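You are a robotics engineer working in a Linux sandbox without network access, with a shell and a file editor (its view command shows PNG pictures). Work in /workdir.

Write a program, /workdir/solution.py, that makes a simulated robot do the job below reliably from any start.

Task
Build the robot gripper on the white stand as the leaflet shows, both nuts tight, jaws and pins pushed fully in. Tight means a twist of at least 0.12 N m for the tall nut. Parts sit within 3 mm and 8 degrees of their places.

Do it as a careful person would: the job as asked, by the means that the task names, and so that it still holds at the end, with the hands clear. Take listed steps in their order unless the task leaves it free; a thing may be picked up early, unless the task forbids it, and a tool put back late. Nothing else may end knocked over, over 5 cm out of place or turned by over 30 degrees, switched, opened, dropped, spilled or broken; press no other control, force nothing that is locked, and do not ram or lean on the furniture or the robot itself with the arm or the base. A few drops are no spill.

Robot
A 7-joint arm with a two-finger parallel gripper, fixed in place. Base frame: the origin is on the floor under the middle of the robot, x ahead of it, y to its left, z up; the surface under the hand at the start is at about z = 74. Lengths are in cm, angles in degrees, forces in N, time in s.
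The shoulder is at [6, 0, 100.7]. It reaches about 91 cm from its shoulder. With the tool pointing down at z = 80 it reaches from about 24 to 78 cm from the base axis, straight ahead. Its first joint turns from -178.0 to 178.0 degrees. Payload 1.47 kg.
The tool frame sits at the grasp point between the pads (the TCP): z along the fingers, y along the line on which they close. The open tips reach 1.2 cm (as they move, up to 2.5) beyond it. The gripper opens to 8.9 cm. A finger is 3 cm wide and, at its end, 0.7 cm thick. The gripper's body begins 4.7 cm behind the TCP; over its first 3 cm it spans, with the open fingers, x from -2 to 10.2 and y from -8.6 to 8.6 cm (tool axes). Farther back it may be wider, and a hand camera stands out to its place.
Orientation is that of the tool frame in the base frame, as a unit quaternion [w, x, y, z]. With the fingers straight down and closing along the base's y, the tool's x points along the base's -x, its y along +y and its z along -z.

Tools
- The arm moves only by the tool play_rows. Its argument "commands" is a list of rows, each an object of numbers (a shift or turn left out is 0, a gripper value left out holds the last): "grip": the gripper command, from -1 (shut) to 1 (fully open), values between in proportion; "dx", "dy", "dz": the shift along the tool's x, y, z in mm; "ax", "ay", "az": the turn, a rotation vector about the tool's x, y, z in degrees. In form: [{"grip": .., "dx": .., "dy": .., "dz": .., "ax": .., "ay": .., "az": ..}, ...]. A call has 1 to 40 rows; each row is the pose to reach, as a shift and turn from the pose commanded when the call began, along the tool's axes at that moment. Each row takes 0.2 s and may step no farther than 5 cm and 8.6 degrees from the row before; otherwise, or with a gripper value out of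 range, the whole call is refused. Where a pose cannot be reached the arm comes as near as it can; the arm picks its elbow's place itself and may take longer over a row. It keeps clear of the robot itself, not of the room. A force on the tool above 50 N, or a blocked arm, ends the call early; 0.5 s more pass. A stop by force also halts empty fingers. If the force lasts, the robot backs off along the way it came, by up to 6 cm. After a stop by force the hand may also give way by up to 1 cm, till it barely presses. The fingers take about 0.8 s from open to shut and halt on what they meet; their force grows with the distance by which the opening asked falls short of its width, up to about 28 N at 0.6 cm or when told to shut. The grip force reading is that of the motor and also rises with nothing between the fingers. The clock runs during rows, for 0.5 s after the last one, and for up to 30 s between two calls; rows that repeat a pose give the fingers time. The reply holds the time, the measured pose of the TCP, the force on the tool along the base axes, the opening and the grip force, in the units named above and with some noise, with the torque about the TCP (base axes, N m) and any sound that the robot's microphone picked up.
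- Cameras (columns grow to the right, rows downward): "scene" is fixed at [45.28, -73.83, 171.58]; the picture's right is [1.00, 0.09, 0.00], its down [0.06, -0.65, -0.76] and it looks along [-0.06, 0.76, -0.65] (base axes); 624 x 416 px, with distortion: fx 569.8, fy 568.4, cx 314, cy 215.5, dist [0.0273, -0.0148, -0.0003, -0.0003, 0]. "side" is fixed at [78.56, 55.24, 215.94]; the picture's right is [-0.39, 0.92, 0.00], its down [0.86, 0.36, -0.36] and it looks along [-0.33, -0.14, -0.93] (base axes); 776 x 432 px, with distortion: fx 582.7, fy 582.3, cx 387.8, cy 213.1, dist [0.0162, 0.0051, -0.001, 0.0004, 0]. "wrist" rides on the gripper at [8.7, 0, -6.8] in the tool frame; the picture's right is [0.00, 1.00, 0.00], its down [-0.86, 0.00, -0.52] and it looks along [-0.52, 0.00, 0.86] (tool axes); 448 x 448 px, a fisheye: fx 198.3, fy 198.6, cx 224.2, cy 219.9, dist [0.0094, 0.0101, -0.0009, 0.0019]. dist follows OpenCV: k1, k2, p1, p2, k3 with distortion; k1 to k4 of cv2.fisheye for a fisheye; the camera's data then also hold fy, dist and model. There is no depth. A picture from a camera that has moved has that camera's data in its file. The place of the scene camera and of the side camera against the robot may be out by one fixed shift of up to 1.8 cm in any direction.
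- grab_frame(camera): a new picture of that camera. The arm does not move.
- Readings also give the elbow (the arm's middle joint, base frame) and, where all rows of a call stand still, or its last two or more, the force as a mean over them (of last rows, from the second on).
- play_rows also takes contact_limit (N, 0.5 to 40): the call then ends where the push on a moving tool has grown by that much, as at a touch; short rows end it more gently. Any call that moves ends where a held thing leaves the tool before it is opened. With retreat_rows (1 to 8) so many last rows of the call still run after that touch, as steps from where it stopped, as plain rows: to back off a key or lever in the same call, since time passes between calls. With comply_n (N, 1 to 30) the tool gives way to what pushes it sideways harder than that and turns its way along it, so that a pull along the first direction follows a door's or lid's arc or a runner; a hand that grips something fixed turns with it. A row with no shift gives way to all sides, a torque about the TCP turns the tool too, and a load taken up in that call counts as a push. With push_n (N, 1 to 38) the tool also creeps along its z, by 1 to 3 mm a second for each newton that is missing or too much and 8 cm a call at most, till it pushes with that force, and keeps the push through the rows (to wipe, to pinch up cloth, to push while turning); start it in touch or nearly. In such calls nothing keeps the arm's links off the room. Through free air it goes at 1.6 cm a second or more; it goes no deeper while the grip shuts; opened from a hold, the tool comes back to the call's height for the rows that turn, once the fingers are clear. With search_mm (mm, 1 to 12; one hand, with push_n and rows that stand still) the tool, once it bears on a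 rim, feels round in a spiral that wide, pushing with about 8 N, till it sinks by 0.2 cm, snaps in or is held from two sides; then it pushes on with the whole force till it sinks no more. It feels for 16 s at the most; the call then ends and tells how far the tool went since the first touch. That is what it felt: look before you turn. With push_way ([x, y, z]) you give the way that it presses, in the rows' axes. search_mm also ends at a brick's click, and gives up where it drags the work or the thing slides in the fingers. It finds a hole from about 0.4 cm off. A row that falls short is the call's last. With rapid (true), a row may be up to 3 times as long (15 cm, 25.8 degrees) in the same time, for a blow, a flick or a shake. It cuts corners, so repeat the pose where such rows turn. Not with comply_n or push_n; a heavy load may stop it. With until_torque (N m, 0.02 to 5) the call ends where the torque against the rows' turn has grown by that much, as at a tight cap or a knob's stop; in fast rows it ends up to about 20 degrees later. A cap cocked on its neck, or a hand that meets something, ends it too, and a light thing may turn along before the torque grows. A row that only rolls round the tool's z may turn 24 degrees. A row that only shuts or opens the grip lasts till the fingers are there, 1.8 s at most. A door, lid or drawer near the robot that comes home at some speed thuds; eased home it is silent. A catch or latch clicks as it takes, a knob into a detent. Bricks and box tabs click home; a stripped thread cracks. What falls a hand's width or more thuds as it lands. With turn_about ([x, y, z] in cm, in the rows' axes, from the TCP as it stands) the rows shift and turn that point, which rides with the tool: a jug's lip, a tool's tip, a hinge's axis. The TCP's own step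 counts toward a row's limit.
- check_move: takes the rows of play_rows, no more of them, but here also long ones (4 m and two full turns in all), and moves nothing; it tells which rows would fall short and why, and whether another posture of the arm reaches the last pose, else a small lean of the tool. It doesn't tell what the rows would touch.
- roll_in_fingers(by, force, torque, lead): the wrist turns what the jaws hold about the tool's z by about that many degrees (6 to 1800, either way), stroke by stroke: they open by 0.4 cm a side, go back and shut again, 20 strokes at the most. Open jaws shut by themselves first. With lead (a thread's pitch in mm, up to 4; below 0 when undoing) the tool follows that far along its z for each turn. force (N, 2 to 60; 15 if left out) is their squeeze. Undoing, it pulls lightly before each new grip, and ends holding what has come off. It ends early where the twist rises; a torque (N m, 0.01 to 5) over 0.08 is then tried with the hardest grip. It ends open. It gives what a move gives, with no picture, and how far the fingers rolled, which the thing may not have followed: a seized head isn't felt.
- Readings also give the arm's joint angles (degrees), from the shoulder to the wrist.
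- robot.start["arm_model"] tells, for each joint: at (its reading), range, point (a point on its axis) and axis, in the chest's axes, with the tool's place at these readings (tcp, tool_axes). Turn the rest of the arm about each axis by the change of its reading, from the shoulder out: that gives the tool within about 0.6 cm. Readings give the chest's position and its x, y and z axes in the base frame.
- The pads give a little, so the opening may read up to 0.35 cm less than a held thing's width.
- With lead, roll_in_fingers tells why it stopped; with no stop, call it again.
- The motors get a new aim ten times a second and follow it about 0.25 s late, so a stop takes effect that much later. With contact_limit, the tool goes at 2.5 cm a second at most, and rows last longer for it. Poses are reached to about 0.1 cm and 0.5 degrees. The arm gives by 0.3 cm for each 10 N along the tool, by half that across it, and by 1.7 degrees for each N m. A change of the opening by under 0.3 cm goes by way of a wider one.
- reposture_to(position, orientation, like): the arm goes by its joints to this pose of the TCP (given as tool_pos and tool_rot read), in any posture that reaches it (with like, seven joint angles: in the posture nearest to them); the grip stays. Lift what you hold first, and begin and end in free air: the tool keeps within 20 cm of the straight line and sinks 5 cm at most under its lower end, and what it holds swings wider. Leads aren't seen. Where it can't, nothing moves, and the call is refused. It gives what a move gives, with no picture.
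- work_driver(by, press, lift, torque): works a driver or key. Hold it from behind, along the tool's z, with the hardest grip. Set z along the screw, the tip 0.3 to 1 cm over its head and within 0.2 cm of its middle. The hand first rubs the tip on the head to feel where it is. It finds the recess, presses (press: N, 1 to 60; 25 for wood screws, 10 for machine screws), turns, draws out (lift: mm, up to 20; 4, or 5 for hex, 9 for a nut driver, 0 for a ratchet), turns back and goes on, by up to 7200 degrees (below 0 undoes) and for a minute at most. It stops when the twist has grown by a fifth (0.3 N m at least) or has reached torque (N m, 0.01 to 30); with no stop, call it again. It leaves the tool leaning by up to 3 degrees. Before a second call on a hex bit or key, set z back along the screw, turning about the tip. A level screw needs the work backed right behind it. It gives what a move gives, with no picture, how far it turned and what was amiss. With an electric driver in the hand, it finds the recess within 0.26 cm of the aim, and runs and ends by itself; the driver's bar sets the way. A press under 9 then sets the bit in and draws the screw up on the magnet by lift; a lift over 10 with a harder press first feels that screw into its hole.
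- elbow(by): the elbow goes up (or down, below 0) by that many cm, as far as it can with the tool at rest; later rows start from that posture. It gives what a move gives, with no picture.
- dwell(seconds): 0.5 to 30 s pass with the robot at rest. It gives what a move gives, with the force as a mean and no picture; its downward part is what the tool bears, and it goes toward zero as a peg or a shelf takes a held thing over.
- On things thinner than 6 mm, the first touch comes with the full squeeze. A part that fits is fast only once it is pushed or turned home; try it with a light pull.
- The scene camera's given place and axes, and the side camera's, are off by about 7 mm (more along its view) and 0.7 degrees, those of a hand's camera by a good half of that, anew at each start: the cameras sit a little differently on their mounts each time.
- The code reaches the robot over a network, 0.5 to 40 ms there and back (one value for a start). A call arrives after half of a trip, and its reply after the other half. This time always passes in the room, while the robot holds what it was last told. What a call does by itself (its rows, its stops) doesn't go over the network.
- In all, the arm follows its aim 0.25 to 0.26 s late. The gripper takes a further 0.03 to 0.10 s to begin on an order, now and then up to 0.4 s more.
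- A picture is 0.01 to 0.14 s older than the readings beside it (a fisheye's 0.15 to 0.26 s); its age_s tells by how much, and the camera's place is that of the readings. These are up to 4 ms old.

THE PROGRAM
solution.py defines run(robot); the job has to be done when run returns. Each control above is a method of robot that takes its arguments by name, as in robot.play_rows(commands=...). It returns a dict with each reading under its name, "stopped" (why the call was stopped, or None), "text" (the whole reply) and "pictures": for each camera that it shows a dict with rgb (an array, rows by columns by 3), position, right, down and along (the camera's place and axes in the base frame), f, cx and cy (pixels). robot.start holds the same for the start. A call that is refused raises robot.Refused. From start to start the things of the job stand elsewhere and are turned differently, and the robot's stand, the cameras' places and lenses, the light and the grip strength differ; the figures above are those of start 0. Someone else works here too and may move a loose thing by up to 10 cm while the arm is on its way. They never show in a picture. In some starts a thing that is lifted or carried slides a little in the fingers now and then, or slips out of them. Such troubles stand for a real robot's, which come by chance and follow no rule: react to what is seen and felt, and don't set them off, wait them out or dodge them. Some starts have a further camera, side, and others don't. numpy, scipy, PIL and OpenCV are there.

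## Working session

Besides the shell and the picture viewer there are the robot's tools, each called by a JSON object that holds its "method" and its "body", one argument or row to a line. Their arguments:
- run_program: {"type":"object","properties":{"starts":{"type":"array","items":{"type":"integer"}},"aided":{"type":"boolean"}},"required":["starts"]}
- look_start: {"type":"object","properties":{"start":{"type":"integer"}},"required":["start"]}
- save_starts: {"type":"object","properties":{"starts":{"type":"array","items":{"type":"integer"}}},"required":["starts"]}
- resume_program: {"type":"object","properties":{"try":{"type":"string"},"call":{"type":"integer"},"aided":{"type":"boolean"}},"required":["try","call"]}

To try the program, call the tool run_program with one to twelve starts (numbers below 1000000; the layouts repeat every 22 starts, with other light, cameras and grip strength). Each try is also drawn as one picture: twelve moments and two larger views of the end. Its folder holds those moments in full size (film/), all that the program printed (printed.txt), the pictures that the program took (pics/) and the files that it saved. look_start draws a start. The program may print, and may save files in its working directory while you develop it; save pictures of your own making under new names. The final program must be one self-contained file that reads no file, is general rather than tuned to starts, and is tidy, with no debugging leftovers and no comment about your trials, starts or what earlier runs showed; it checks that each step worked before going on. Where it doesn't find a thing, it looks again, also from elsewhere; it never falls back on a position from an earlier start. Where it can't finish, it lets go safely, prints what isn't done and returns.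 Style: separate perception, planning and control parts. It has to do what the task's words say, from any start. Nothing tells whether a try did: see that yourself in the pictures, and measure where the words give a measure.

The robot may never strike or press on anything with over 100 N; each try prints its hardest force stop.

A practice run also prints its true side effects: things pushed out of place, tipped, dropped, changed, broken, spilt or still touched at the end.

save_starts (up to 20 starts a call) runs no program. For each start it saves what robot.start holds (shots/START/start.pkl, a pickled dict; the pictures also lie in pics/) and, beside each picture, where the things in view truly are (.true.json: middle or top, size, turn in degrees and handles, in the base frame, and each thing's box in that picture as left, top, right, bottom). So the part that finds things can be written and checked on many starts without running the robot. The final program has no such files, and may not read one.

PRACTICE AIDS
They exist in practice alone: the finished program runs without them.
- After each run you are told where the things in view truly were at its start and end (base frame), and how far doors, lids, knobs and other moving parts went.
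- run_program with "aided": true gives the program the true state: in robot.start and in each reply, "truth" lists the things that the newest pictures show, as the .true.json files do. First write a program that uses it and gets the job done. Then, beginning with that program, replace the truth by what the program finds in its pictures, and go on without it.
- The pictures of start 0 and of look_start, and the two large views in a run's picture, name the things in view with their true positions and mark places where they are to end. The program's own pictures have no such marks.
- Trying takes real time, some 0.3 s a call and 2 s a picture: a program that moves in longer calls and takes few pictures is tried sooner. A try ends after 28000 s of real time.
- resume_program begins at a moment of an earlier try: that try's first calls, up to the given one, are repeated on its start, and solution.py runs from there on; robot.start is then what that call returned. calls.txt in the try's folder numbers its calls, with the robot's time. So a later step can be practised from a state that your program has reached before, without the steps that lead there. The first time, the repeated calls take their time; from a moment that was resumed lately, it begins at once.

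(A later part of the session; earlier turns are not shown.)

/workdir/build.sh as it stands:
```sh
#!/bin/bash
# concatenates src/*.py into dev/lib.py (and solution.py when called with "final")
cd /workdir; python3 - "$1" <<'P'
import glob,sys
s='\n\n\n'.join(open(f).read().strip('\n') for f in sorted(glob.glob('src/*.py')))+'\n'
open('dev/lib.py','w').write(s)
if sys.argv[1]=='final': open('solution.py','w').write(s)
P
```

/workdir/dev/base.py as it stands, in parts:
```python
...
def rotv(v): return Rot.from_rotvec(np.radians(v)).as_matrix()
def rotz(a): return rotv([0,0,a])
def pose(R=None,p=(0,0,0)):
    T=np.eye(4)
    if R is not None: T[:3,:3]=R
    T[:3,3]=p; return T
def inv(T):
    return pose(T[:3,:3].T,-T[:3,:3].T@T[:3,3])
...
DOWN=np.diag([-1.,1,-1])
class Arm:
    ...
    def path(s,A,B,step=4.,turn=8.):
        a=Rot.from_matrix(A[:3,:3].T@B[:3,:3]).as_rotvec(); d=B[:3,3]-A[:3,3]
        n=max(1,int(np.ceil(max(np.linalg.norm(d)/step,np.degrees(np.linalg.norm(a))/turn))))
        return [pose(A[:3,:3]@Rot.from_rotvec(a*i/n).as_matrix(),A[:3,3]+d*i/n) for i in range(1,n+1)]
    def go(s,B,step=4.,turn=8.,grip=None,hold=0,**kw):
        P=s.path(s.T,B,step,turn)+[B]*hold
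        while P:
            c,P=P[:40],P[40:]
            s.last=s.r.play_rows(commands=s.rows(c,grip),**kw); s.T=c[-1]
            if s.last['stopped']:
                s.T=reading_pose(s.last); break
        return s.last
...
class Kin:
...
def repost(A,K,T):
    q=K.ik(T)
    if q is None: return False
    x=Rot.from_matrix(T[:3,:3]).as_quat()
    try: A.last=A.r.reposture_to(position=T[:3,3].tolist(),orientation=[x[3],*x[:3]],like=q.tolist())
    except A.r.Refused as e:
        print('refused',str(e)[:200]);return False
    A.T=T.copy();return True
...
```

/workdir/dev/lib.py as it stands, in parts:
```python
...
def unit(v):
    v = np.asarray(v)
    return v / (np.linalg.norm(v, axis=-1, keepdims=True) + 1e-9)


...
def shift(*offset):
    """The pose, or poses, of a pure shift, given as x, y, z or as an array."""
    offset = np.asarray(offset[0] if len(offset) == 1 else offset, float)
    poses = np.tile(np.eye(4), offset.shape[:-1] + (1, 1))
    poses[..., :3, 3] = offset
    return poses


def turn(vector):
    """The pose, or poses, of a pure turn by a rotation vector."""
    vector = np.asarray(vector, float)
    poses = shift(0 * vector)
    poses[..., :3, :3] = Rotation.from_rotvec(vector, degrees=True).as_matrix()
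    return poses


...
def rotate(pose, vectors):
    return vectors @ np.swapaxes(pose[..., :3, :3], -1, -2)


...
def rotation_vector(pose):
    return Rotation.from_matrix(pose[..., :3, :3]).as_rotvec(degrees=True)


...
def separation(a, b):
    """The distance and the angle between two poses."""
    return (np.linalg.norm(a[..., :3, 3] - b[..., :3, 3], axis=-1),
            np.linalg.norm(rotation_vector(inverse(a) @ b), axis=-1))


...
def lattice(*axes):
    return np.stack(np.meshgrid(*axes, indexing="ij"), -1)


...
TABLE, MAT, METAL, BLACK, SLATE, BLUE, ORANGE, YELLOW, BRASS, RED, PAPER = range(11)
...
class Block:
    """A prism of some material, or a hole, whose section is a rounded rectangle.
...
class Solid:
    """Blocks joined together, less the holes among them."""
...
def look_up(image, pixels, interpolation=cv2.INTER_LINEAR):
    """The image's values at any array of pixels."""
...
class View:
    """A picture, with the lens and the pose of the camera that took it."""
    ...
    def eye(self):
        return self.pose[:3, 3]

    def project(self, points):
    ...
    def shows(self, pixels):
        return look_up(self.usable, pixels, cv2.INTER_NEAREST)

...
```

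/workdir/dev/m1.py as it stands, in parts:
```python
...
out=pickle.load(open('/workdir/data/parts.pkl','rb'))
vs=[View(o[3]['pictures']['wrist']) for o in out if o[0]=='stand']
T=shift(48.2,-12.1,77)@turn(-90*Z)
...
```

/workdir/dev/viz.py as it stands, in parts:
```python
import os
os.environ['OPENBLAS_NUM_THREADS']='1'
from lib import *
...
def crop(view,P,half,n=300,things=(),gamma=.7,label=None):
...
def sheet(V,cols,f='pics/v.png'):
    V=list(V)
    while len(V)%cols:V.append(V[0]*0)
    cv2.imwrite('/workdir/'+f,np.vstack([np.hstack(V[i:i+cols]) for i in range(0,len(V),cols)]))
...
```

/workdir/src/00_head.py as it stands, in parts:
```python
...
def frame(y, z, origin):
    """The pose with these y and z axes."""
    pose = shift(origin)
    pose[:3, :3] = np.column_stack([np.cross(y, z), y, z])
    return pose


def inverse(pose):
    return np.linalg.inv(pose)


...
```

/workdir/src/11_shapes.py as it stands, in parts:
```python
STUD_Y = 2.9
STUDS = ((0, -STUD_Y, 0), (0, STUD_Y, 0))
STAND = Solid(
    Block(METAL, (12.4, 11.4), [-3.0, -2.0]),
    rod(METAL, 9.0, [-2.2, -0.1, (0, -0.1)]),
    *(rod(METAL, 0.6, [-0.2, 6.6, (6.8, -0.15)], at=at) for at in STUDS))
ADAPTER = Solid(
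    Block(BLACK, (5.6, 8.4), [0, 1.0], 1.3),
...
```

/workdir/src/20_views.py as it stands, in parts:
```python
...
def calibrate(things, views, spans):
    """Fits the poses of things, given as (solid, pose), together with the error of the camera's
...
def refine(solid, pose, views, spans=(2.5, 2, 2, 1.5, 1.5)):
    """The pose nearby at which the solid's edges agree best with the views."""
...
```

```bash
cd /workdir
cat > src/22_bench.py <<'E'
def find_stand_roughly(views):
    """The stand's pose, from the pattern that it makes with the grey mats on the green table.
    Returns it with the pattern's correlation."""
    cell = 0.8
    ground = lattice(np.arange(-110, 110, cell), np.arange(-110, 110, cell), [TABLE_Z + 0.8])[:, :, 0]
    grey = np.zeros(ground.shape[:2], np.float32)
    seen = np.zeros_like(grey)
    for view in views:
        pixels = view.project(ground)
        green = np.log(look_up(view.rgb, pixels) + 8.0) @ (-0.5, 1, -0.5)
        grey += view.shows(pixels) * np.clip((0.12 - green) / 0.06, -1, 1)
        seen += view.shows(pixels)
    grey /= np.maximum(seen, 1)
    window = lattice(*[np.arange(-60, 61) * cell] * 2, [TABLE_IN_STAND + 0.4])[:, :, 0]
    best, best_pose = -np.inf, None
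    for yaw in range(0, 360, 3):
        points = rotate(turn(-yaw * Z), window)
        inside = np.any([np.all((points > solid.low) & (points < solid.high), -1)
                         for solid in (STAND, *MATS)], axis=0)
        around = np.all(np.abs(points[..., :2] - (0, -1.5)) < (44, 16.5), -1)
        pattern = around * (inside - inside[around].mean())
        scores = cv2.filter2D(grey, -1, pattern / np.abs(pattern).sum(), borderType=cv2.BORDER_CONSTANT)
        scores[unit(ground[..., :2]) @ turn(yaw * Z)[:2, 1] < 0.2] = -1
        if scores.max() > best:
            x, y, _ = ground.reshape(-1, 3)[scores.argmax()]
            best, best_pose = scores.max(), shift(x, y, TABLE_Z - TABLE_IN_STAND) @ turn(yaw * Z)
    return best_pose, best
E
python3 - <<'E'
s=open('src/11_shapes.py').read()
s=s.replace("STUD_Y = 2.9","TABLE_Z = 74.0\nTABLE_IN_STAND = -2.8\nSTUD_Y = 3.0").replace("(12.4, 11.4), [-3.0, -2.0]","(12.2, 11.0), [-2.8, -1.8]").replace("6.6, (6.8,","6.7, (6.9,")
s=s.replace("ADAPTER =","MATS = (Solid(Block(MAT, (29.0, 20.8), [-2.8, -2.0], at=(-25.1, -0.1, 0))),\n        Solid(Block(MAT, (29.4, 25.3), [-2.8, -2.0], at=(25.3, -2.25, 0))))\nADAPTER =")
open('src/11_shapes.py','w').write(s)
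E
./build.sh; cd dev; python3 - <<'E'
from viz import *
for i in range(24):
    d=pickle.load(open(f'../shots/{i}/start.pkl','rb'));t=time.time()
    T,s=find_stand_roughly([View(d['pictures'][k]) for k in('scene','wrist')]);t=time.time()-t
    T2,s2=find_stand_roughly([View(d['pictures'][k]) for k in('scene','wrist','side')])
    print(i,T[:2,3],rotation_vector(T)[2].round(),round(s,2),np.array(separation(T,T2)),round(t,1),end=' | ')
E
cat > ../solution.py <<'E'
import sys;sys.path.insert(0,'/workdir/dev')
import os;os.environ['OPENBLAS_NUM_THREADS']='1'
from base import *
import lib
import pickle,os,time
def run(robot):
    t0=time.time()%10000
    A=Arm(robot);K=Kin(robot.start);st=int(os.getcwd().split('start')[-1])
    S,sc=lib.find_stand_roughly([lib.View(p) for p in robot.start['pictures'].values()])
    out=[]
    def clip(T,hi=68):
        d=T[:2,3]-[0,0];r=np.linalg.norm(d);T[:2,3]=d/r*np.clip(r,30,hi+5);return T
    def snap(tag,T,direct=False):
        if direct:
            r=A.go(T,hold=2)
        else:
            if not repost(A,K,T):print('skip',tag);return
            r=robot.dwell(seconds=.5)
        if A.last['stopped']:print(tag,A.last['stopped'])
        out.append((tag,r,robot.grab_frame(camera='wrist')))
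    for x in (-38,-19,0,19,38): snap('survey',clip(S@pose(rotz(90)@DOWN,[x,-5,20])))
    for x in (38,19,0,-19,-38): snap('survey',clip(S@pose(rotz(-90)@DOWN,[x,6,20])))
    for k in range(8):
        R=rotz(-90+45*k+20)@DOWN@rotv([0,(-20,20)[k%2],0])
        look=R@[-.35,0,.94];eye=np.array([0,0,2])-look*(22,20)[k%2]
        T=pose(R,eye-R@[8.65,0,-6.8]);T[2,3]=max(T[2,3],12)
        snap('stand',S@T)
    tr=sorted(robot.start['truth'],key=lambda t:(inv(S)@[*t['centre'],1])[0])
    for t in tr:
        c=(inv(S)@[*t['centre'],1])[:3]
        p=c.copy();p[2]=max(t['foot_top_z'][1]-76.8+3.5,6.5)
        if np.hypot(c[0],c[1])<13:p[2]=10.5
        if abs(p[0])<34:p[1]=min(p[1],10)
        w=(S@[*p,1])[:3];az=np.degrees(np.arctan2(w[1],w[0]))
        Ts=[clip(pose(rotz(az+y)@DOWN,w+rotz(az+y)@[1.5,0,0]),72) for y in(60,180,300)]
        if A.last['joint angles'][6]<0:Ts=Ts[::-1]
        T=A.T.copy();T[2,3]=max(T[2,3],91);A.go(T)
        T=Ts[0].copy();T[2,3]=91
        if not repost(A,K,T):print('skip',t['name']);continue
        snap(t,Ts[0],True);snap(t,Ts[1]);snap(t,Ts[2])
    pickle.dump((robot.start,S,out),open(f'/workdir/data/set{st}.pkl','wb'))
    print('t',round(t0),round(time.time()%10000))
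E
```

```text
0 [34. 38.] -45.0 0.69 [0. 0.] 0.8 | 1 [47.6  2.8] -90.0 0.6 [0. 0.] 0.8 | 2 [38.  36.4] -45.0 0.66 [0. 0.] 0.8 | 3 [41.2 32.4] -45.0 0.69 [0. 0.] 0.8 | 4 [44.4 40.4] -45.0 0.67 [1.79 0.  ] 0.8 | 5 [45.2 28.4] -45.0 0.66 [0. 0.] 0.8 | 6 [ 56.4 -16.4] -90.0 0.68 [0.8 0. ] 0.8 | 7 [38.  42.8] -45.0 0.6 [0. 0.] 0.8 | 8 [52.4 28.4] -45.0 0.55 [0. 0.] 0.8 | 9 [52.4 28.4] -45.0 0.66 [0.8 0. ] 0.8 | 10 [47.6 -2. ] -90.0 0.62 [0.8 0. ] 0.8 | 11 [ 46.8 -10.8] -90.0 0.71 [1.13 0.  ] 0.8 | 12 [45.2 36.4] -45.0 0.58 [1.79 0.  ] 0.9 | 13 [ 5.2 48.4] 0.0 0.65 [0. 0.] 0.9 | 14 [36.4 37.2] -45.0 0.58 [1.79 0.  ] 0.9 | 15 [47.6 28.4] -90.0 0.62 [0.8 0. ] 0.8 | 16 [58.8  6. ] -90.0 0.6 [2.4 0. ] 0.8 | 17 [46.8 27.6] -45.0 0.51 [2.88 0.  ] 0.9 | 18 [ 50.  -15.6] -90.0 0.57 [2.53 0.  ] 0.9 | 19 [ 48.4 -12.4] -90.0 0.7 [0. 0.] 0.9 | 20 [47.6 -6.8] -90.0 0.75 [0. 0.] 0.9 | 21 [45.2 28.4] -45.0 0.74 [0.8 0. ] 0.8 | 22 [34.8 39.6] -45.0 0.63 [0.8 0. ] 0.9 | 23 [47.6  2.8] -90.0 0.71 [0. 0.] 0.8 | 
```

{"method": "run_program", "body": {
  "starts": [0,2,3,7,8,9,10,13,14,15,17,20],
  "aided": true
}}

```text
start 0: the program ran to its end; ended at 251 s after 202 calls; force stops 0; side effects: none; picture: runs/006_start0/film.png
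truly, at the start (base frame, cm): adapter plate middle [32.5, 56.6, 75.3], turned 112.0 degrees; flat gasket middle [19.1, 54.6, 75.6], turned -39.0 degrees; gripper housing middle [15.1, 74.1, 76.6], turned 88.0 degrees; return spring middle [24.6, 42.8, 75.4], turned -150.0 degrees; gripper piston middle [20.4, 32.4, 75.7], turned 149.0 degrees; piston sensor middle [11.7, 41.2, 76.2], turned 0.0 degrees; jaw guide middle [64.3, 3.7, 75.0], turned -140.0 degrees; base jaw middle [70.1, 23.8, 76.0], turned -48.0 degrees; gripper finger middle [42.4, 48.5, 77.1], turned 48.0 degrees; locking pin middle [46.5, 16.6, 75.5], turned -64.0 degrees; finger pad middle [47.0, 37.7, 75.4], turned 59.0 degrees; base jaw middle [18.7, 39.2, 76.5], turned -167.0 degrees; gripper finger middle [31.6, 25.5, 75.0], turned 46.0 degrees; locking pin middle [55.3, 24.8, 75.5], turned 69.0 degrees; finger pad middle [59.6, 37.9, 75.0], turned -66.0 degrees; tall nut middle [52.7, -1.7, 75.3], turned 3.0 degrees
truly, at the end (base frame, cm): adapter plate middle [32.5, 56.6, 75.3], turned 112.0 degrees; flat gasket middle [20.9, 47.7, 74.9], turned -49.0 degrees; gripper housing middle [15.1, 74.1, 76.6], turned 88.0 degrees; return spring middle [24.6, 42.8, 75.4], turned -150.0 degrees; gripper piston middle [20.4, 32.4, 75.7], turned 149.0 degrees; piston sensor middle [11.7, 41.2, 76.2], turned 0.0 degrees; jaw guide middle [64.3, 3.7, 75.0], turned -140.0 degrees; base jaw middle [70.1, 23.8, 76.0], turned -48.0 degrees; gripper finger middle [42.4, 48.5, 77.1], turned 48.0 degrees; locking pin middle [46.5, 16.6, 75.5], turned -64.0 degrees; finger pad middle [47.0, 37.7, 75.4], turned 59.0 degrees; base jaw middle [18.7, 39.2, 76.5], turned -167.0 degrees; gripper finger middle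 [31.6, 25.5, 75.0], turned 46.0 degrees; locking pin middle [55.3, 24.8, 75.5], turned 69.0 degrees; finger pad middle [59.6, 37.9, 75.0], turned -66.0 degrees; tall nut middle [52.7, -1.7, 75.3], turned 3.0 degrees
skip survey
skip gripper housing
t 4669 4810

start 2: the program ran to its end; ended at 260 s after 202 calls; force stops 0; side effects: none; picture: runs/006_start2/film.png
truly, at the start (base frame, cm): adapter plate middle [11.5, 44.5, 75.1], turned -50.0 degrees; flat gasket middle [21.9, 56.8, 75.6], turned -38.0 degrees; gripper housing middle [8.1, 54.0, 76.6], turned 52.0 degrees; return spring middle [4.4, 65.9, 74.8], turned -156.0 degrees; gripper piston middle [42.1, 47.3, 75.7], turned 161.0 degrees; piston sensor middle [17.6, 36.1, 76.2], turned 79.0 degrees; jaw guide middle [54.5, 21.0, 75.8], turned -36.0 degrees; base jaw middle [32.0, 22.7, 76.0], turned 159.0 degrees; gripper finger middle [33.1, 20.7, 76.7], turned 135.0 degrees; locking pin middle [58.3, -0.8, 75.0], turned 17.0 degrees; finger pad middle [66.4, 3.2, 75.0], turned 25.0 degrees; base jaw middle [61.8, 34.7, 76.0], turned -141.0 degrees; gripper finger middle [30.6, 28.2, 77.1], turned 22.0 degrees; locking pin middle [75.5, 17.2, 74.7], turned -50.0 degrees; finger pad middle [48.8, 10.1, 75.8], turned -159.0 degrees; tall nut middle [40.1, 6.5, 75.3], turned -11.0 degrees
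truly, at the end (base frame, cm): adapter plate middle [11.5, 44.5, 75.1], turned -50.0 degrees; flat gasket middle [21.9, 56.8, 75.6], turned -38.0 degrees; gripper housing middle [8.1, 54.0, 76.6], turned 52.0 degrees; return spring middle [4.4, 65.9, 74.8], turned -156.0 degrees; gripper piston middle [42.1, 47.3, 75.7], turned 161.0 degrees; piston sensor middle [17.6, 36.1, 76.2], turned 79.0 degrees; jaw guide middle [54.5, 21.0, 75.8], turned -36.0 degrees; base jaw middle [32.0, 22.7, 76.0], turned 159.0 degrees; gripper finger middle [33.1, 20.7, 76.7], turned 135.0 degrees; locking pin middle [58.3, -0.8, 75.0], turned 17.0 degrees; finger pad middle [66.4, 3.2, 75.0], turned 25.0 degrees; base jaw middle [61.8, 34.7, 76.0], turned -141.0 degrees; gripper finger middle [30.6, 28.2, 77.1], turned 22.0 degrees; locking pin middle [75.5, 17.2, 74.7], turned -50.0 degrees; finger pad middle [48.8, 10.1, 75.8], turned -159.0 degrees; tall nut middle [40.1, 6.5, 75.3], turned -11.0 degrees
skip survey
skip locking pin
t 4633 4779

start 3: the program ran to its end; ended at 248 s after 202 calls; force stops 0; side effects: none; picture: runs/006_start3/film.png
truly, at the start (base frame, cm): adapter plate middle [50.9, 38.7, 74.5], turned 144.0 degrees; flat gasket middle [29.6, 51.1, 75.6], turned -45.0 degrees; gripper housing middle [11.1, 48.3, 76.6], turned 105.0 degrees; return spring middle [47.2, 27.6, 75.5], turned -75.0 degrees; gripper piston middle [30.2, 74.9, 75.7], turned 69.0 degrees; piston sensor middle [30.2, 61.1, 76.2], turned 5.0 degrees; jaw guide middle [32.4, 24.3, 75.0], turned -16.0 degrees; base jaw middle [24.0, 44.2, 76.8], turned 85.0 degrees; gripper finger middle [63.0, -11.5, 77.1], turned 53.0 degrees; locking pin middle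 [73.8, 3.5, 74.7], turned -86.0 degrees; finger pad middle [52.8, 8.3, 75.8], turned 166.0 degrees; base jaw middle [69.4, 24.7, 76.0], turned -157.0 degrees; gripper finger middle [39.6, 17.2, 77.1], turned 35.0 degrees; locking pin middle [63.7, 17.5, 75.5], turned -43.0 degrees; finger pad middle [49.1, 2.8, 75.5], turned 84.0 degrees; tall nut middle [53.0, 22.8, 76.1], turned -131.0 degrees
truly, at the end (base frame, cm): adapter plate middle [50.9, 38.7, 74.5], turned 144.0 degrees; flat gasket middle [29.6, 51.1, 75.6], turned -45.0 degrees; gripper housing middle [11.1, 48.3, 76.6], turned 105.0 degrees; return spring middle [47.2, 27.6, 75.5], turned -75.0 degrees; gripper piston middle [30.2, 74.9, 75.7], turned 69.0 degrees; piston sensor middle [30.2, 61.1, 76.2], turned 5.0 degrees; jaw guide middle [32.4, 24.3, 75.0], turned -16.0 degrees; base jaw middle [24.0, 44.2, 76.8], turned 85.0 degrees; gripper finger middle [63.0, -11.5, 77.1], turned 53.0 degrees; locking pin middle [73.8, 3.5, 74.7], turned -86.0 degrees; finger pad middle [52.8, 8.3, 75.8], turned 166.0 degrees; base jaw middle [65.2, 28.9, 76.0], turned -154.0 degrees; gripper finger middle [39.6, 17.2, 77.1], turned 35.0 degrees; locking pin middle [63.7, 17.5, 75.5], turned -43.0 degrees; finger pad middle [49.1, 2.8, 75.5], turned 84.0 degrees; tall nut middle [53.0, 22.8, 76.1], turned -131.0 degrees
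skip survey
skip gripper piston
t 4650 4791

start 7: the program ran to its end; ended at 247 s after 202 calls; force stops 0; side effects: none; picture: runs/006_start7/film.png
truly, at the start (base frame, cm): adapter plate middle [30.0, 55.9, 75.3], turned -142.0 degrees; flat gasket middle [23.7, 62.6, 75.8], turned -45.0 degrees; gripper housing middle [20.8, 71.3, 76.6], turned 49.0 degrees; return spring middle [12.9, 64.5, 75.6], turned 102.0 degrees; gripper piston middle [7.6, 52.3, 75.7], turned -73.0 degrees; piston sensor middle [43.6, 48.3, 74.7], turned -71.0 degrees; jaw guide middle [48.8, 44.8, 75.6], turned 43.0 degrees; base jaw middle [48.7, 29.2, 76.8], turned 180.0 degrees; gripper finger middle [25.5, 32.4, 77.1], turned -86.0 degrees; locking pin middle [35.9, 33.5, 74.7], turned 52.0 degrees; finger pad middle [70.1, 43.2, 75.0], turned 159.0 degrees; base jaw middle [60.9, 20.5, 76.8], turned -173.0 degrees; gripper finger middle [61.5, 1.9, 77.1], turned 124.0 degrees; locking pin middle [67.7, 29.7, 76.0], turned 175.0 degrees; finger pad middle [73.2, 8.7, 75.0], turned -41.0 degrees; tall nut middle [64.6, 5.5, 75.3], turned -176.0 degrees
truly, at the end (base frame, cm): adapter plate middle [30.0, 55.9, 75.3], turned -142.0 degrees; flat gasket middle [23.7, 62.6, 75.8], turned -45.0 degrees; gripper housing middle [20.8, 71.3, 76.6], turned 49.0 degrees; return spring middle [12.9, 64.5, 75.6], turned 102.0 degrees; gripper piston middle [7.6, 52.3, 75.7], turned -73.0 degrees; piston sensor middle [43.6, 48.3, 74.7], turned -71.0 degrees; jaw guide middle [48.8, 44.8, 75.6], turned 43.0 degrees; base jaw middle [48.7, 29.2, 76.8], turned 180.0 degrees; gripper finger middle [25.5, 32.4, 77.1], turned -86.0 degrees; locking pin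 middle [35.9, 33.5, 74.7], turned 52.0 degrees; finger pad middle [70.1, 43.2, 75.0], turned 159.0 degrees; base jaw middle [60.9, 20.5, 76.8], turned -173.0 degrees; gripper finger middle [61.5, 1.9, 77.1], turned 124.0 degrees; locking pin middle [67.7, 29.7, 76.0], turned 175.0 degrees; finger pad middle [73.2, 8.7, 75.0], turned -41.0 degrees; tall nut middle [64.6, 5.5, 75.3], turned -176.0 degrees
skip survey
skip gripper housing
t 4650 4791

start 8: the program ran to its end; ended at 246 s after 193 calls; force stops 0; side effects: none; picture: runs/006_start8/film.png
truly, at the start (base frame, cm): adapter plate middle [28.2, 33.4, 75.0], turned 74.0 degrees; flat gasket middle [37.6, 47.5, 75.8], turned -27.0 degrees; gripper housing middle [20.2, 50.9, 76.6], turned -127.0 degrees; return spring middle [40.3, 38.3, 75.6], turned 163.0 degrees; gripper piston middle [38.0, 21.8, 75.7], turned 3.0 degrees; piston sensor middle [38.1, 33.7, 77.0], turned -50.0 degrees; jaw guide middle [79.8, -2.1, 75.6], turned 79.0 degrees; base jaw middle [50.7, 10.8, 76.8], turned -70.0 degrees; gripper finger middle [63.0, 31.9, 77.1], turned -149.0 degrees; locking pin middle [51.4, 3.3, 74.7], turned -13.0 degrees; finger pad middle [44.8, 16.7, 75.0], turned 108.0 degrees; base jaw middle [62.6, 16.2, 76.8], turned 92.0 degrees; gripper finger middle [59.9, 25.3, 75.8], turned -168.0 degrees; locking pin middle [57.5, 39.5, 74.7], turned -76.0 degrees; finger pad middle [77.5, 9.1, 75.8], turned 83.0 degrees; tall nut middle [57.6, -2.6, 75.3], turned 76.0 degrees
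truly, at the end (base frame, cm): adapter plate middle [28.2, 33.4, 75.0], turned 74.0 degrees; flat gasket middle [37.6, 47.5, 75.8], turned -27.0 degrees; gripper housing middle [20.2, 50.9, 76.6], turned -127.0 degrees; return spring middle [40.3, 38.3, 75.6], turned 163.0 degrees; gripper piston middle [38.0, 21.8, 75.7], turned 3.0 degrees; piston sensor middle [38.1, 33.7, 77.0], turned -50.0 degrees; jaw guide middle [79.8, -2.1, 75.6], turned 79.0 degrees; base jaw middle [50.7, 10.8, 76.8], turned -70.0 degrees; gripper finger middle [63.0, 31.9, 77.1], turned -149.0 degrees; locking pin middle [51.4, 3.3, 74.7], turned -13.0 degrees; finger pad middle [44.8, 16.7, 75.0], turned 108.0 degrees; base jaw middle [62.6, 16.2, 76.8], turned 92.0 degrees; gripper finger middle [59.9, 25.3, 75.8], turned -168.0 degrees; locking pin middle [57.5, 39.5, 74.7], turned -76.0 degrees; finger pad middle [77.5, 9.1, 75.8], turned 83.0 degrees; tall nut middle [57.6, -2.6, 75.3], turned 76.0 degrees
skip survey
skip finger pad
skip jaw guide
t 4633 4770

start 9: the program ran to its end; ended at 238 s after 193 calls; force stops 0; side effects: none; picture: runs/006_start9/film.png
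truly, at the start (base frame, cm): adapter plate middle [40.0, 29.2, 75.1], turned -44.0 degrees; flat gasket middle [37.3, 48.6, 75.8], turned -44.0 degrees; gripper housing middle [32.1, 59.5, 76.6], turned -102.0 degrees; return spring middle [26.9, 48.1, 75.6], turned 93.0 degrees; gripper piston middle [62.8, 31.3, 75.7], turned -154.0 degrees; piston sensor middle [43.2, 23.6, 76.2], turned -115.0 degrees; jaw guide middle [48.1, 17.1, 75.5], turned -140.0 degrees; base jaw middle [50.2, 7.1, 76.0], turned -64.0 degrees; gripper finger middle [81.2, -6.9, 77.1], turned 175.0 degrees; locking pin middle [70.6, 8.6, 75.5], turned -131.0 degrees; finger pad middle [56.6, 0.3, 75.0], turned -61.0 degrees; base jaw middle [61.0, 20.9, 76.8], turned 11.0 degrees; gripper finger middle [65.8, -8.8, 77.1], turned 73.0 degrees; locking pin middle [69.7, -13.7, 74.7], turned 103.0 degrees; finger pad middle [72.0, 24.8, 75.4], turned -30.0 degrees; tall nut middle [78.4, -1.1, 76.1], turned -137.0 degrees
truly, at the end (base frame, cm): adapter plate middle [40.0, 29.2, 75.1], turned -44.0 degrees; flat gasket middle [37.3, 48.6, 75.8], turned -44.0 degrees; gripper housing middle [32.1, 59.5, 76.6], turned -102.0 degrees; return spring middle [26.9, 48.1, 75.6], turned 93.0 degrees; gripper piston middle [62.8, 31.3, 75.7], turned -154.0 degrees; piston sensor middle [43.2, 23.6, 76.2], turned -115.0 degrees; jaw guide middle [48.1, 17.1, 75.5], turned -140.0 degrees; base jaw middle [50.2, 7.1, 76.0], turned -64.0 degrees; gripper finger middle [81.2, -6.9, 77.1], turned 175.0 degrees; locking pin middle [70.6, 8.6, 75.5], turned -131.0 degrees; finger pad middle [56.6, 0.3, 75.0], turned -61.0 degrees; base jaw middle [61.0, 20.9, 76.8], turned 11.0 degrees; gripper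 finger middle [65.8, -8.8, 77.1], turned 73.0 degrees; locking pin middle [69.7, -13.7, 74.7], turned 103.0 degrees; finger pad middle [72.0, 24.8, 75.4], turned -30.0 degrees; tall nut middle [78.4, -1.1, 76.1], turned -137.0 degrees
skip survey
skip tall nut
skip gripper finger
t 4649 4783

start 10: the program ran to its end; ended at 258 s after 211 calls; force stops 0; side effects: none; picture: runs/006_start10/film.png
truly, at the start (base frame, cm): adapter plate middle [48.4, 13.5, 75.3], turned -90.0 degrees; flat gasket middle [49.2, 20.9, 75.8], turned -90.0 degrees; gripper housing middle [37.0, 31.6, 76.6], turned 12.0 degrees; return spring middle [40.9, 7.6, 75.3], turned 5.0 degrees; gripper piston middle [56.8, 31.0, 76.5], turned 18.0 degrees; piston sensor middle [29.5, -4.2, 76.2], turned 132.0 degrees; jaw guide middle [37.6, -6.5, 75.5], turned 141.0 degrees; base jaw middle [34.8, 3.4, 76.0], turned 149.0 degrees; gripper finger middle [27.7, -38.1, 75.1], turned -135.0 degrees; locking pin middle [46.6, 5.4, 74.7], turned -60.0 degrees; finger pad middle [30.6, -24.1, 75.0], turned 63.0 degrees; base jaw middle [47.1, -50.5, 76.0], turned -52.0 degrees; gripper finger middle [50.2, -26.5, 77.9], turned 50.0 degrees; locking pin middle [60.3, -8.0, 74.7], turned -148.0 degrees; finger pad middle [40.7, -30.6, 75.8], turned 110.0 degrees; tall nut middle [45.3, -25.3, 76.1], turned -146.0 degrees
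truly, at the end (base frame, cm): adapter plate middle [48.4, 13.5, 75.3], turned -90.0 degrees; flat gasket middle [49.2, 20.9, 75.8], turned -90.0 degrees; gripper housing middle [37.0, 31.6, 76.6], turned 12.0 degrees; return spring middle [40.9, 7.6, 75.3], turned 5.0 degrees; gripper piston middle [56.8, 31.0, 76.5], turned 18.0 degrees; piston sensor middle [29.5, -4.2, 76.2], turned 132.0 degrees; jaw guide middle [37.6, -6.5, 75.5], turned 141.0 degrees; base jaw middle [34.8, 3.4, 76.0], turned 149.0 degrees; gripper finger middle [27.7, -38.1, 75.1], turned -135.0 degrees; locking pin middle [46.6, 5.4, 74.7], turned -60.0 degrees; finger pad middle [30.6, -24.1, 75.0], turned 63.0 degrees; base jaw middle [47.1, -50.5, 76.0], turned -52.0 degrees; gripper finger middle [50.2, -26.5, 77.9], turned 50.0 degrees; locking pin middle [60.3, -8.0, 74.7], turned -148.0 degrees; finger pad middle [40.7, -30.6, 75.8], turned 110.0 degrees; tall nut middle [45.3, -25.3, 76.1], turned -146.0 degrees
skip survey
t 4632 4775

start 13: the program ran to its end; ended at 228 s after 191 calls; force stops 0; side effects: none; picture: runs/006_start13/film.png
truly, at the start (base frame, cm): adapter plate middle [13.7, 59.0, 74.5], turned 2.0 degrees; flat gasket middle [-15.8, 49.4, 75.8], turned 0.0 degrees; gripper housing middle [-24.9, 39.7, 76.6], turned 21.0 degrees; return spring middle [0.6, 35.4, 74.8], turned -96.0 degrees; gripper piston middle [-9.2, 52.5, 76.5], turned -63.0 degrees; piston sensor middle [-3.9, 46.5, 77.0], turned 74.0 degrees; jaw guide middle [36.1, 44.4, 75.8], turned 103.0 degrees; base jaw middle [15.0, 44.2, 76.0], turned 102.0 degrees; gripper finger middle [7.0, 60.5, 77.1], turned -50.0 degrees; locking pin middle [1.0, 52.0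, 75.7], turned 2.0 degrees; finger pad middle [31.3, 57.1, 75.8], turned 86.0 degrees; base jaw middle [8.3, 37.5, 76.0], turned -69.0 degrees; gripper finger middle [45.5, 38.7, 77.9], turned -159.0 degrees; locking pin middle [51.5, 33.1, 74.7], turned -129.0 degrees; finger pad middle [39.9, 54.1, 75.8], turned 53.0 degrees; tall nut middle [28.1, 29.2, 75.3], turned -96.0 degrees
truly, at the end (base frame, cm): adapter plate middle [13.7, 59.0, 74.5], turned 2.0 degrees; flat gasket middle [-15.8, 49.4, 75.8], turned 0.0 degrees; gripper housing middle [-24.9, 39.7, 76.6], turned 21.0 degrees; return spring middle [0.6, 35.4, 74.8], turned -96.0 degrees; gripper piston middle [-9.2, 52.5, 76.5], turned -63.0 degrees; piston sensor middle [-3.9, 46.5, 77.0], turned 74.0 degrees; jaw guide middle [36.1, 44.4, 75.8], turned 103.0 degrees; base jaw middle [15.0, 44.2, 76.0], turned 102.0 degrees; gripper finger middle [7.0, 60.5, 77.1], turned -50.0 degrees; locking pin middle [1.0, 52.0, 75.7], turned 2.0 degrees; finger pad middle [31.3, 57.1, 75.8], turned 86.0 degrees; base jaw middle [8.3, 37.5, 76.0], turned -69.0 degrees; gripper finger middle [45.5, 38.7, 77.9], turned -159.0 degrees; locking pin middle [51.5, 33.1, 74.7], turned -129.0 degrees; finger pad middle [39.9, 54.1, 75.8], turned 53.0 degrees; tall nut middle [28.1, 29.2, 75.3], turned -96.0 degrees
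refused it found no way there; nothing moved
skip survey
refused it found no way there; nothing moved
skip survey
skip survey
refused it found no way there; nothing moved
skip gripper housing
refused it found no way there; nothing moved
skip flat gasket
t 4668 4796

start 14: the program ran to its end; ended at 266 s after 211 calls; force stops 0; side effects: none; picture: runs/006_start14/film.png
truly, at the start (base frame, cm): adapter plate middle [11.8, 39.8, 74.5], turned 180.0 degrees; flat gasket middle [23.6, 55.9, 75.8], turned -29.0 degrees; gripper housing middle [16.0, 61.0, 76.6], turned -137.0 degrees; return spring middle [44.4, 34.2, 75.8], turned -30.0 degrees; gripper piston middle [33.2, 27.3, 75.7], turned -3.0 degrees; piston sensor middle [18.3, 35.8, 76.2], turned -152.0 degrees; jaw guide middle [38.9, 44.9, 75.7], turned 153.0 degrees; base jaw middle [43.1, 28.7, 76.0], turned 62.0 degrees; gripper finger middle [47.1, 35.2, 75.2], turned -158.0 degrees; locking pin middle [25.5, 46.9, 75.5], turned -1.0 degrees; finger pad middle [58.0, -4.6, 75.0], turned -118.0 degrees; base jaw middle [59.0, 13.1, 76.8], turned 106.0 degrees; gripper finger middle [53.9, 6.4, 77.9], turned 31.0 degrees; locking pin middle [35.4, 21.5, 74.7], turned 131.0 degrees; finger pad middle [73.9, 7.7, 75.0], turned 91.0 degrees; tall nut middle [42.5, 5.0, 75.3], turned -85.0 degrees
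truly, at the end (base frame, cm): adapter plate middle [11.8, 39.8, 74.5], turned 180.0 degrees; flat gasket middle [23.6, 55.9, 75.8], turned -29.0 degrees; gripper housing middle [16.0, 61.0, 76.6], turned -137.0 degrees; return spring middle [44.4, 34.2, 75.8], turned -30.0 degrees; gripper piston middle [26.9, 28.8, 75.7], turned -3.0 degrees; piston sensor middle [18.3, 35.8, 76.2], turned -152.0 degrees; jaw guide middle [38.9, 44.9, 75.7], turned 153.0 degrees; base jaw middle [43.1, 28.7, 76.0], turned 62.0 degrees; gripper finger middle [47.1, 35.2, 75.2], turned -158.0 degrees; locking pin middle [25.5, 46.9, 75.5], turned -1.0 degrees; finger pad middle [58.0, -4.6, 75.0], turned -118.0 degrees; base jaw middle [59.0, 13.1, 76.8], turned 106.0 degrees; gripper finger middle [53.9, 6.4, 77.9], turned 31.0 degrees; locking pin middle [35.4, 21.5, 74.7], turned 131.0 degrees; finger pad middle [73.9, 7.7, 75.0], turned 91.0 degrees; tall nut middle [42.5, 5.0, 75.3], turned -85.0 degrees
skip survey
t 4648 4799

start 15: the program ran to its end; ended at 236 s after 190 calls; force stops 0; side effects: none; picture: runs/006_start15/film.png
truly, at the start (base frame, cm): adapter plate middle [45.3, 37.7, 75.2], turned -95.0 degrees; flat gasket middle [50.0, 54.5, 75.7], turned -88.0 degrees; gripper housing middle [49.9, 64.3, 76.6], turned -82.0 degrees; return spring middle [58.2, 34.9, 74.8], turned -61.0 degrees; gripper piston middle [32.0, 33.8, 75.7], turned -140.0 degrees; piston sensor middle [61.9, 45.3, 76.2], turned -94.0 degrees; jaw guide middle [54.1, 18.6, 75.9], turned -38.0 degrees; base jaw middle [32.1, 39.6, 76.0], turned -33.0 degrees; gripper finger middle [29.2, 10.1, 75.1], turned 141.0 degrees; locking pin middle [36.7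, 24.6, 74.7], turned -173.0 degrees; finger pad middle [59.7, 5.3, 75.0], turned 160.0 degrees; base jaw middle [36.7, -4.5, 76.8], turned 113.0 degrees; gripper finger middle [68.9, 0.2, 77.1], turned 9.0 degrees; locking pin middle [32.6, -13.4, 74.7], turned -142.0 degrees; finger pad middle [40.2, 21.1, 75.4], turned 104.0 degrees; tall nut middle [61.3, -3.1, 75.3], turned -96.0 degrees
truly, at the end (base frame, cm): adapter plate middle [45.3, 37.7, 75.2], turned -95.0 degrees; flat gasket middle [50.0, 54.5, 75.7], turned -88.0 degrees; gripper housing middle [49.9, 64.3, 76.6], turned -82.0 degrees; return spring middle [58.2, 34.9, 74.8], turned -61.0 degrees; gripper piston middle [32.0, 33.8, 75.7], turned -140.0 degrees; piston sensor middle [61.9, 45.3, 76.2], turned -94.0 degrees; jaw guide middle [54.1, 18.6, 75.9], turned -38.0 degrees; base jaw middle [32.1, 39.6, 76.0], turned -33.0 degrees; gripper finger middle [29.2, 10.1, 75.1], turned 141.0 degrees; locking pin middle [36.7, 24.6, 74.7], turned -173.0 degrees; finger pad middle [59.7, 5.3, 75.0], turned 160.0 degrees; base jaw middle [36.7, -4.5, 76.8], turned 113.0 degrees; gripper finger middle [68.9, 0.2, 77.1], turned 9.0 degrees; locking pin middle [32.6, -13.4, 74.7], turned -142.0 degrees; finger pad middle [40.2, 21.1, 75.4], turned 104.0 degrees; tall nut middle [61.3, -3.1, 75.3], turned -96.0 degrees
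skip survey
skip survey
skip gripper housing
skip flat gasket
t 4631 4764

start 17: the program ran to its end; ended at 235 s after 193 calls; force stops 0; side effects: none; picture: runs/006_start17/film.png
truly, at the start (base frame, cm): adapter plate middle [34.6, 21.0, 74.5], turned 115.0 degrees; flat gasket middle [34.9, 45.5, 75.8], turned -45.0 degrees; gripper housing middle [41.1, 38.5, 76.6], turned 113.0 degrees; return spring middle [38.9, 10.8, 74.8], turned 141.0 degrees; gripper piston middle [12.2, 51.8, 75.7], turned -178.0 degrees; piston sensor middle [48.4, 45.7, 76.2], turned -128.0 degrees; jaw guide middle [68.4, 7.8, 75.8], turned 128.0 degrees; base jaw middle [47.7, 15.9, 76.6], turned -167.0 degrees; gripper finger middle [81.2, 18.5, 77.1], turned -67.0 degrees; locking pin middle [56.1, 23.2, 75.3], turned 46.0 degrees; finger pad middle [55.4, 8.0, 75.8], turned -87.0 degrees; base jaw middle [61.8, 24.7, 76.5], turned 167.0 degrees; gripper finger middle [84.3, -3.7, 77.1], turned 101.0 degrees; locking pin middle [49.0, 32.3, 75.3], turned 136.0 degrees; finger pad middle [49.8, 4.5, 75.8], turned 175.0 degrees; tall nut middle [47.8, -1.6, 75.3], turned -30.0 degrees
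truly, at the end (base frame, cm): adapter plate middle [34.6, 21.0, 74.5], turned 115.0 degrees; flat gasket middle [34.9, 45.5, 75.8], turned -45.0 degrees; gripper housing middle [38.9, 40.6, 76.6], turned 111.0 degrees; return spring middle [38.9, 10.8, 74.8], turned 141.0 degrees; gripper piston middle [12.2, 51.8, 75.7], turned -178.0 degrees; piston sensor middle [48.4, 45.7, 76.2], turned -128.0 degrees; jaw guide middle [68.4, 7.8, 75.8], turned 128.0 degrees; base jaw middle [47.7, 15.9, 76.6], turned -167.0 degrees; gripper finger middle [81.2, 18.5, 77.1], turned -67.0 degrees; locking pin middle [56.1, 23.2, 75.3], turned 46.0 degrees; finger pad middle [55.4, 8.0, 75.8], turned -87.0 degrees; base jaw middle [61.8, 24.7, 76.5], turned 167.0 degrees; gripper finger middle [84.3, -3.7, 77.1], turned 101.0 degrees; locking pin middle [49.0, 32.3, 75.3], turned 136.0 degrees; finger pad middle [49.8, 4.5, 75.8], turned 175.0 degrees; tall nut middle [47.8, -1.6, 75.3], turned -30.0 degrees
skip survey
skip gripper finger
skip gripper finger
t 4668 4803

start 20: the program ran to its end; ended at 268 s after 214 calls; force stops 0; side effects: none; picture: runs/006_start20/film.png
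truly, at the start (base frame, cm): adapter plate middle [34.2, 3.0, 75.0], turned -64.0 degrees; flat gasket middle [48.5, 15.6, 75.7], turned -93.0 degrees; gripper housing middle [37.8, 28.1, 76.6], turned 95.0 degrees; return spring middle [39.9, -23.5, 75.6], turned -22.0 degrees; gripper piston middle [52.2, -14.5, 76.2], turned -127.0 degrees; piston sensor middle [47.7, 10.3, 77.0], turned -32.0 degrees; jaw guide middle [49.5, -29.0, 75.8], turned -86.0 degrees; base jaw middle [34.2, -5.6, 76.0], turned 69.0 degrees; gripper finger middle [60.4, -1.0, 77.1], turned -9.0 degrees; locking pin middle [50.3, -39.4, 75.5], turned 26.0 degrees; finger pad middle [33.5, -10.9, 75.0], turned -97.0 degrees; base jaw middle [54.2, -4.6, 76.5], turned 131.0 degrees; gripper finger middle [28.8, -47.7, 75.0], turned -66.0 degrees; locking pin middle [30.3, -38.2, 74.7], turned 47.0 degrees; finger pad middle [72.9, -32.3, 75.0], turned -98.0 degrees; tall nut middle [51.8, -18.5, 76.1], turned -46.0 degrees
truly, at the end (base frame, cm): adapter plate middle [34.2, 3.0, 75.0], turned -64.0 degrees; flat gasket middle [48.5, 15.6, 75.7], turned -93.0 degrees; gripper housing middle [37.8, 28.1, 76.6], turned 95.0 degrees; return spring middle [39.9, -23.5, 75.6], turned -22.0 degrees; gripper piston middle [52.2, -14.5, 76.2], turned -127.0 degrees; piston sensor middle [47.7, 10.3, 77.0], turned -32.0 degrees; jaw guide middle [49.5, -29.0, 75.8], turned -86.0 degrees; base jaw middle [34.2, -5.6, 76.0], turned 69.0 degrees; gripper finger middle [60.4, -1.0, 77.1], turned -9.0 degrees; locking pin middle [50.3, -39.4, 75.5], turned 26.0 degrees; finger pad middle [33.5, -10.9, 75.0], turned -97.0 degrees; base jaw middle [54.2, -4.6, 76.5], turned 131.0 degrees; gripper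 finger middle [28.8, -47.7, 75.0], turned -66.0 degrees; locking pin middle [30.3, -38.2, 74.7], turned 47.0 degrees; finger pad middle [72.9, -32.3, 75.0], turned -98.0 degrees; tall nut middle [51.8, -18.5, 76.1], turned -46.0 degrees
t 4666 4816
```

```bash
cd /workdir
rm -rf runs/006*/pics; du -sh data runs; cd dev; cat > ds.py <<'E'
from viz import *
SETS=[0,2,3,7,8,9,10,13,14,15,17,20]
def mkview(r,g,E=np.eye(4)):
    p=dict(g['pictures']['wrist']);v=View(p)
    C=frame(np.array([-np.cos(np.radians(31.15)),0,-np.sin(np.radians(31.15))]),np.array([-np.sin(np.radians(31.15)),0,np.cos(np.radians(31.15))]),(8.65,0,-6.82))
    T=v.given_pose@inverse(C);T[:3,3]=r['tool_pos'];p['position']=(T@C)[:3,3]
    v=View(p,E);v.tool=T;v.gap=r['finger_gap'];v.truth=g.get('truth');return v
def load(s):
    st,S,out=pickle.load(open(f'/workdir/data/set{s}.pkl','rb'))
    try: S,E=pickle.load(open('/workdir/data/cal.pkl','rb'))[s]
    except: E=np.eye(4)
    return st,S,[(t,mkview(r,g,E)) for t,r,g in out]
E
cat > m2.py <<'E'
from ds import *
C={};V=[];rr=[]
for s in SETS:
    st,S,out=pickle.load(open(f'/workdir/data/set{s}.pkl','rb'))
    vs=[(t,mkview(r,g)) for t,r,g in out]
    for (t,r,g),(_,v) in zip(out,vs):
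        w,x,y,z=r['tool_rot'];rr.append(Rotation.from_matrix(Rotation.from_quat([x,y,z,w]).as_matrix().T@v.tool[:3,:3]).as_rotvec(degrees=True))
    b=np.array([g['pictures']['wrist']['position']-v.eye for (t,r,g),(_,v) in zip(out,vs)])
    sv=[v for t,v in vs if t=='survey'];cv=[v for t,v in vs if t=='stand']
    for v in sv+cv: v.usable[345:]=0;v.usable[255:,:165]=0;v.usable[255:,285:]=0
    S,_=find_stand_roughly(sv)
    B=Solid(*MATS[0].blocks,*MATS[1].blocks,STAND.blocks[0])
    S=refine(B,S,sv,[8,6,5,4,3,3])
    S1=refine(STAND,S,cv,[6,5,4,4])
    (S1,A,Bm),E=calibrate([(STAND,S1),(MATS[0],S),(MATS[1],S)],sv+cv,[6,5,4,3,3,2,2,1.5,1.5])
    print(s,S1[:3,3],rotation_vector(S1),'E',E[:3,3],rotation_vector(E),'mats',(inverse(S1)@A@[*MATS[0].middle,1])[:3],(inverse(S1)@Bm@[*MATS[1].middle,1])[:3],b.mean(0),b.std(0).max().round(3))
    C[s]=S1,E
    if s in(3,):V+=[crop(v,S1[:3,3]+Z*1.5,8.5,480,[(STAND,S1)]) for v in cv[:4]]
print(np.mean(rr,0),np.std(rr,0))
sheet(V,4);pickle.dump(C,open('/workdir/data/cal.pkl','wb'))
E
python3 m2.py
```

```text
533M	data
157M	runs
0 [34.65 38.86 76.99] [ -0.12   0.02 -44.87] E [ 0.03  0.02 -0.72] [-0.02  0.14 -0.18] mats [-25.08   0.41  -2.74] [25.27 -2.12 -2.76] [-0.07 -0.08  0.  ] 0.021
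2 [38.17 35.36 76.97] [ -0.03  -0.09 -44.85] E [ 0.36 -0.09  0.45] [-0.03 -0.04  0.02] mats [-25.01   0.18  -2.64] [25.26 -2.15 -2.82] [-0.04  0.07 -0.01] 0.018
3 [41.68 31.81 76.92] [ -0.12   0.06 -44.91] E [ 0.04 -0.06 -0.52] [-0.09 -0.2  -0.08] mats [-25.02   0.13  -2.62] [25.26 -2.16 -2.74] [ 0.09 -0.01 -0.  ] 0.016
7 [38.16 42.39 77.03] [  0.01  -0.13 -44.85] E [-0.27 -0.05 -0.26] [-0.26 -0.36  0.3 ] mats [-25.13   0.38  -2.73] [25.28 -2.13 -2.79] [-0.07 -0.03 -0.01] 0.018
8 [52.33 28.29 77.02] [ -0.05  -0.07 -44.66] E [ 0.41  0.42 -0.47] [-0.08  0.14  0.05] mats [-25.08   0.28  -2.7 ] [25.25 -2.16 -2.84] [ 0.09 -0.07  0.  ] 0.019
9 [52.32 28.26 76.81] [ -0.05  -0.4  -44.92] E [ 0.48 -0.14 -0.84] [ 0.22  0.16 -0.03] mats [-25.08   0.1   -2.56] [25.21 -2.25 -2.9 ] [-0.03  0.06 -0.14] 0.058
10 [46.99 -2.04 76.97] [ -0.17   0.07 -89.78] E [-0.13  0.52 -0.12] [-0.05  0.21 -0.12] mats [-25.08   0.27  -2.67] [25.26 -2.2  -2.8 ] [ 0.09 -0.01 -0.  ] 0.02
13 [ 7.02 46.98 76.98] [0.01 0.01 0.1 ] E [ 0.46  0.11 -0.42] [ 0.13 -0.23 -0.13] mats [-25.06   0.17  -2.78] [25.24 -2.15 -2.82] [-0.07  0.06 -0.  ] 0.019
14 [38.19 35.37 77.02] [  0.14  -0.25 -44.95] E [0.27 0.16 0.32] [0.19 0.48 0.17] mats [-25.1    0.23  -2.73] [25.29 -2.11 -2.85] [-0.06  0.02 -0.02] 0.019
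15 [46.99 27.95 77.04] [ -0.04   0.14 -89.64] E [-0.12 -0.18 -0.64] [-0.43  0.17  0.01] mats [-25.14   0.41  -2.84] [25.29 -2.2  -2.7 ] [ 0.03  0.07 -0.01] 0.018
17 [48.78 24.76 76.97] [ -0.03   0.01 -44.86] E [ 0.38  0.11 -1.11] [ 0.02 -0.09 -0.11] mats [-25.08   0.25  -2.7 ] [25.24 -2.14 -2.76] [-0.03  0.11 -0.06] 0.029
20 [47.01 -7.01 77.  ] [ -0.08   0.01 -89.83] E [-0.12  0.02  0.04] [ 0.09 -0.21 -0.48] mats [-25.04   0.21  -2.62] [25.27 -2.16 -2.79] [ 0.1  -0.04 -0.  ] 0.021
[0.   0.01 0.01] [0.06 0.07 0.07]
```

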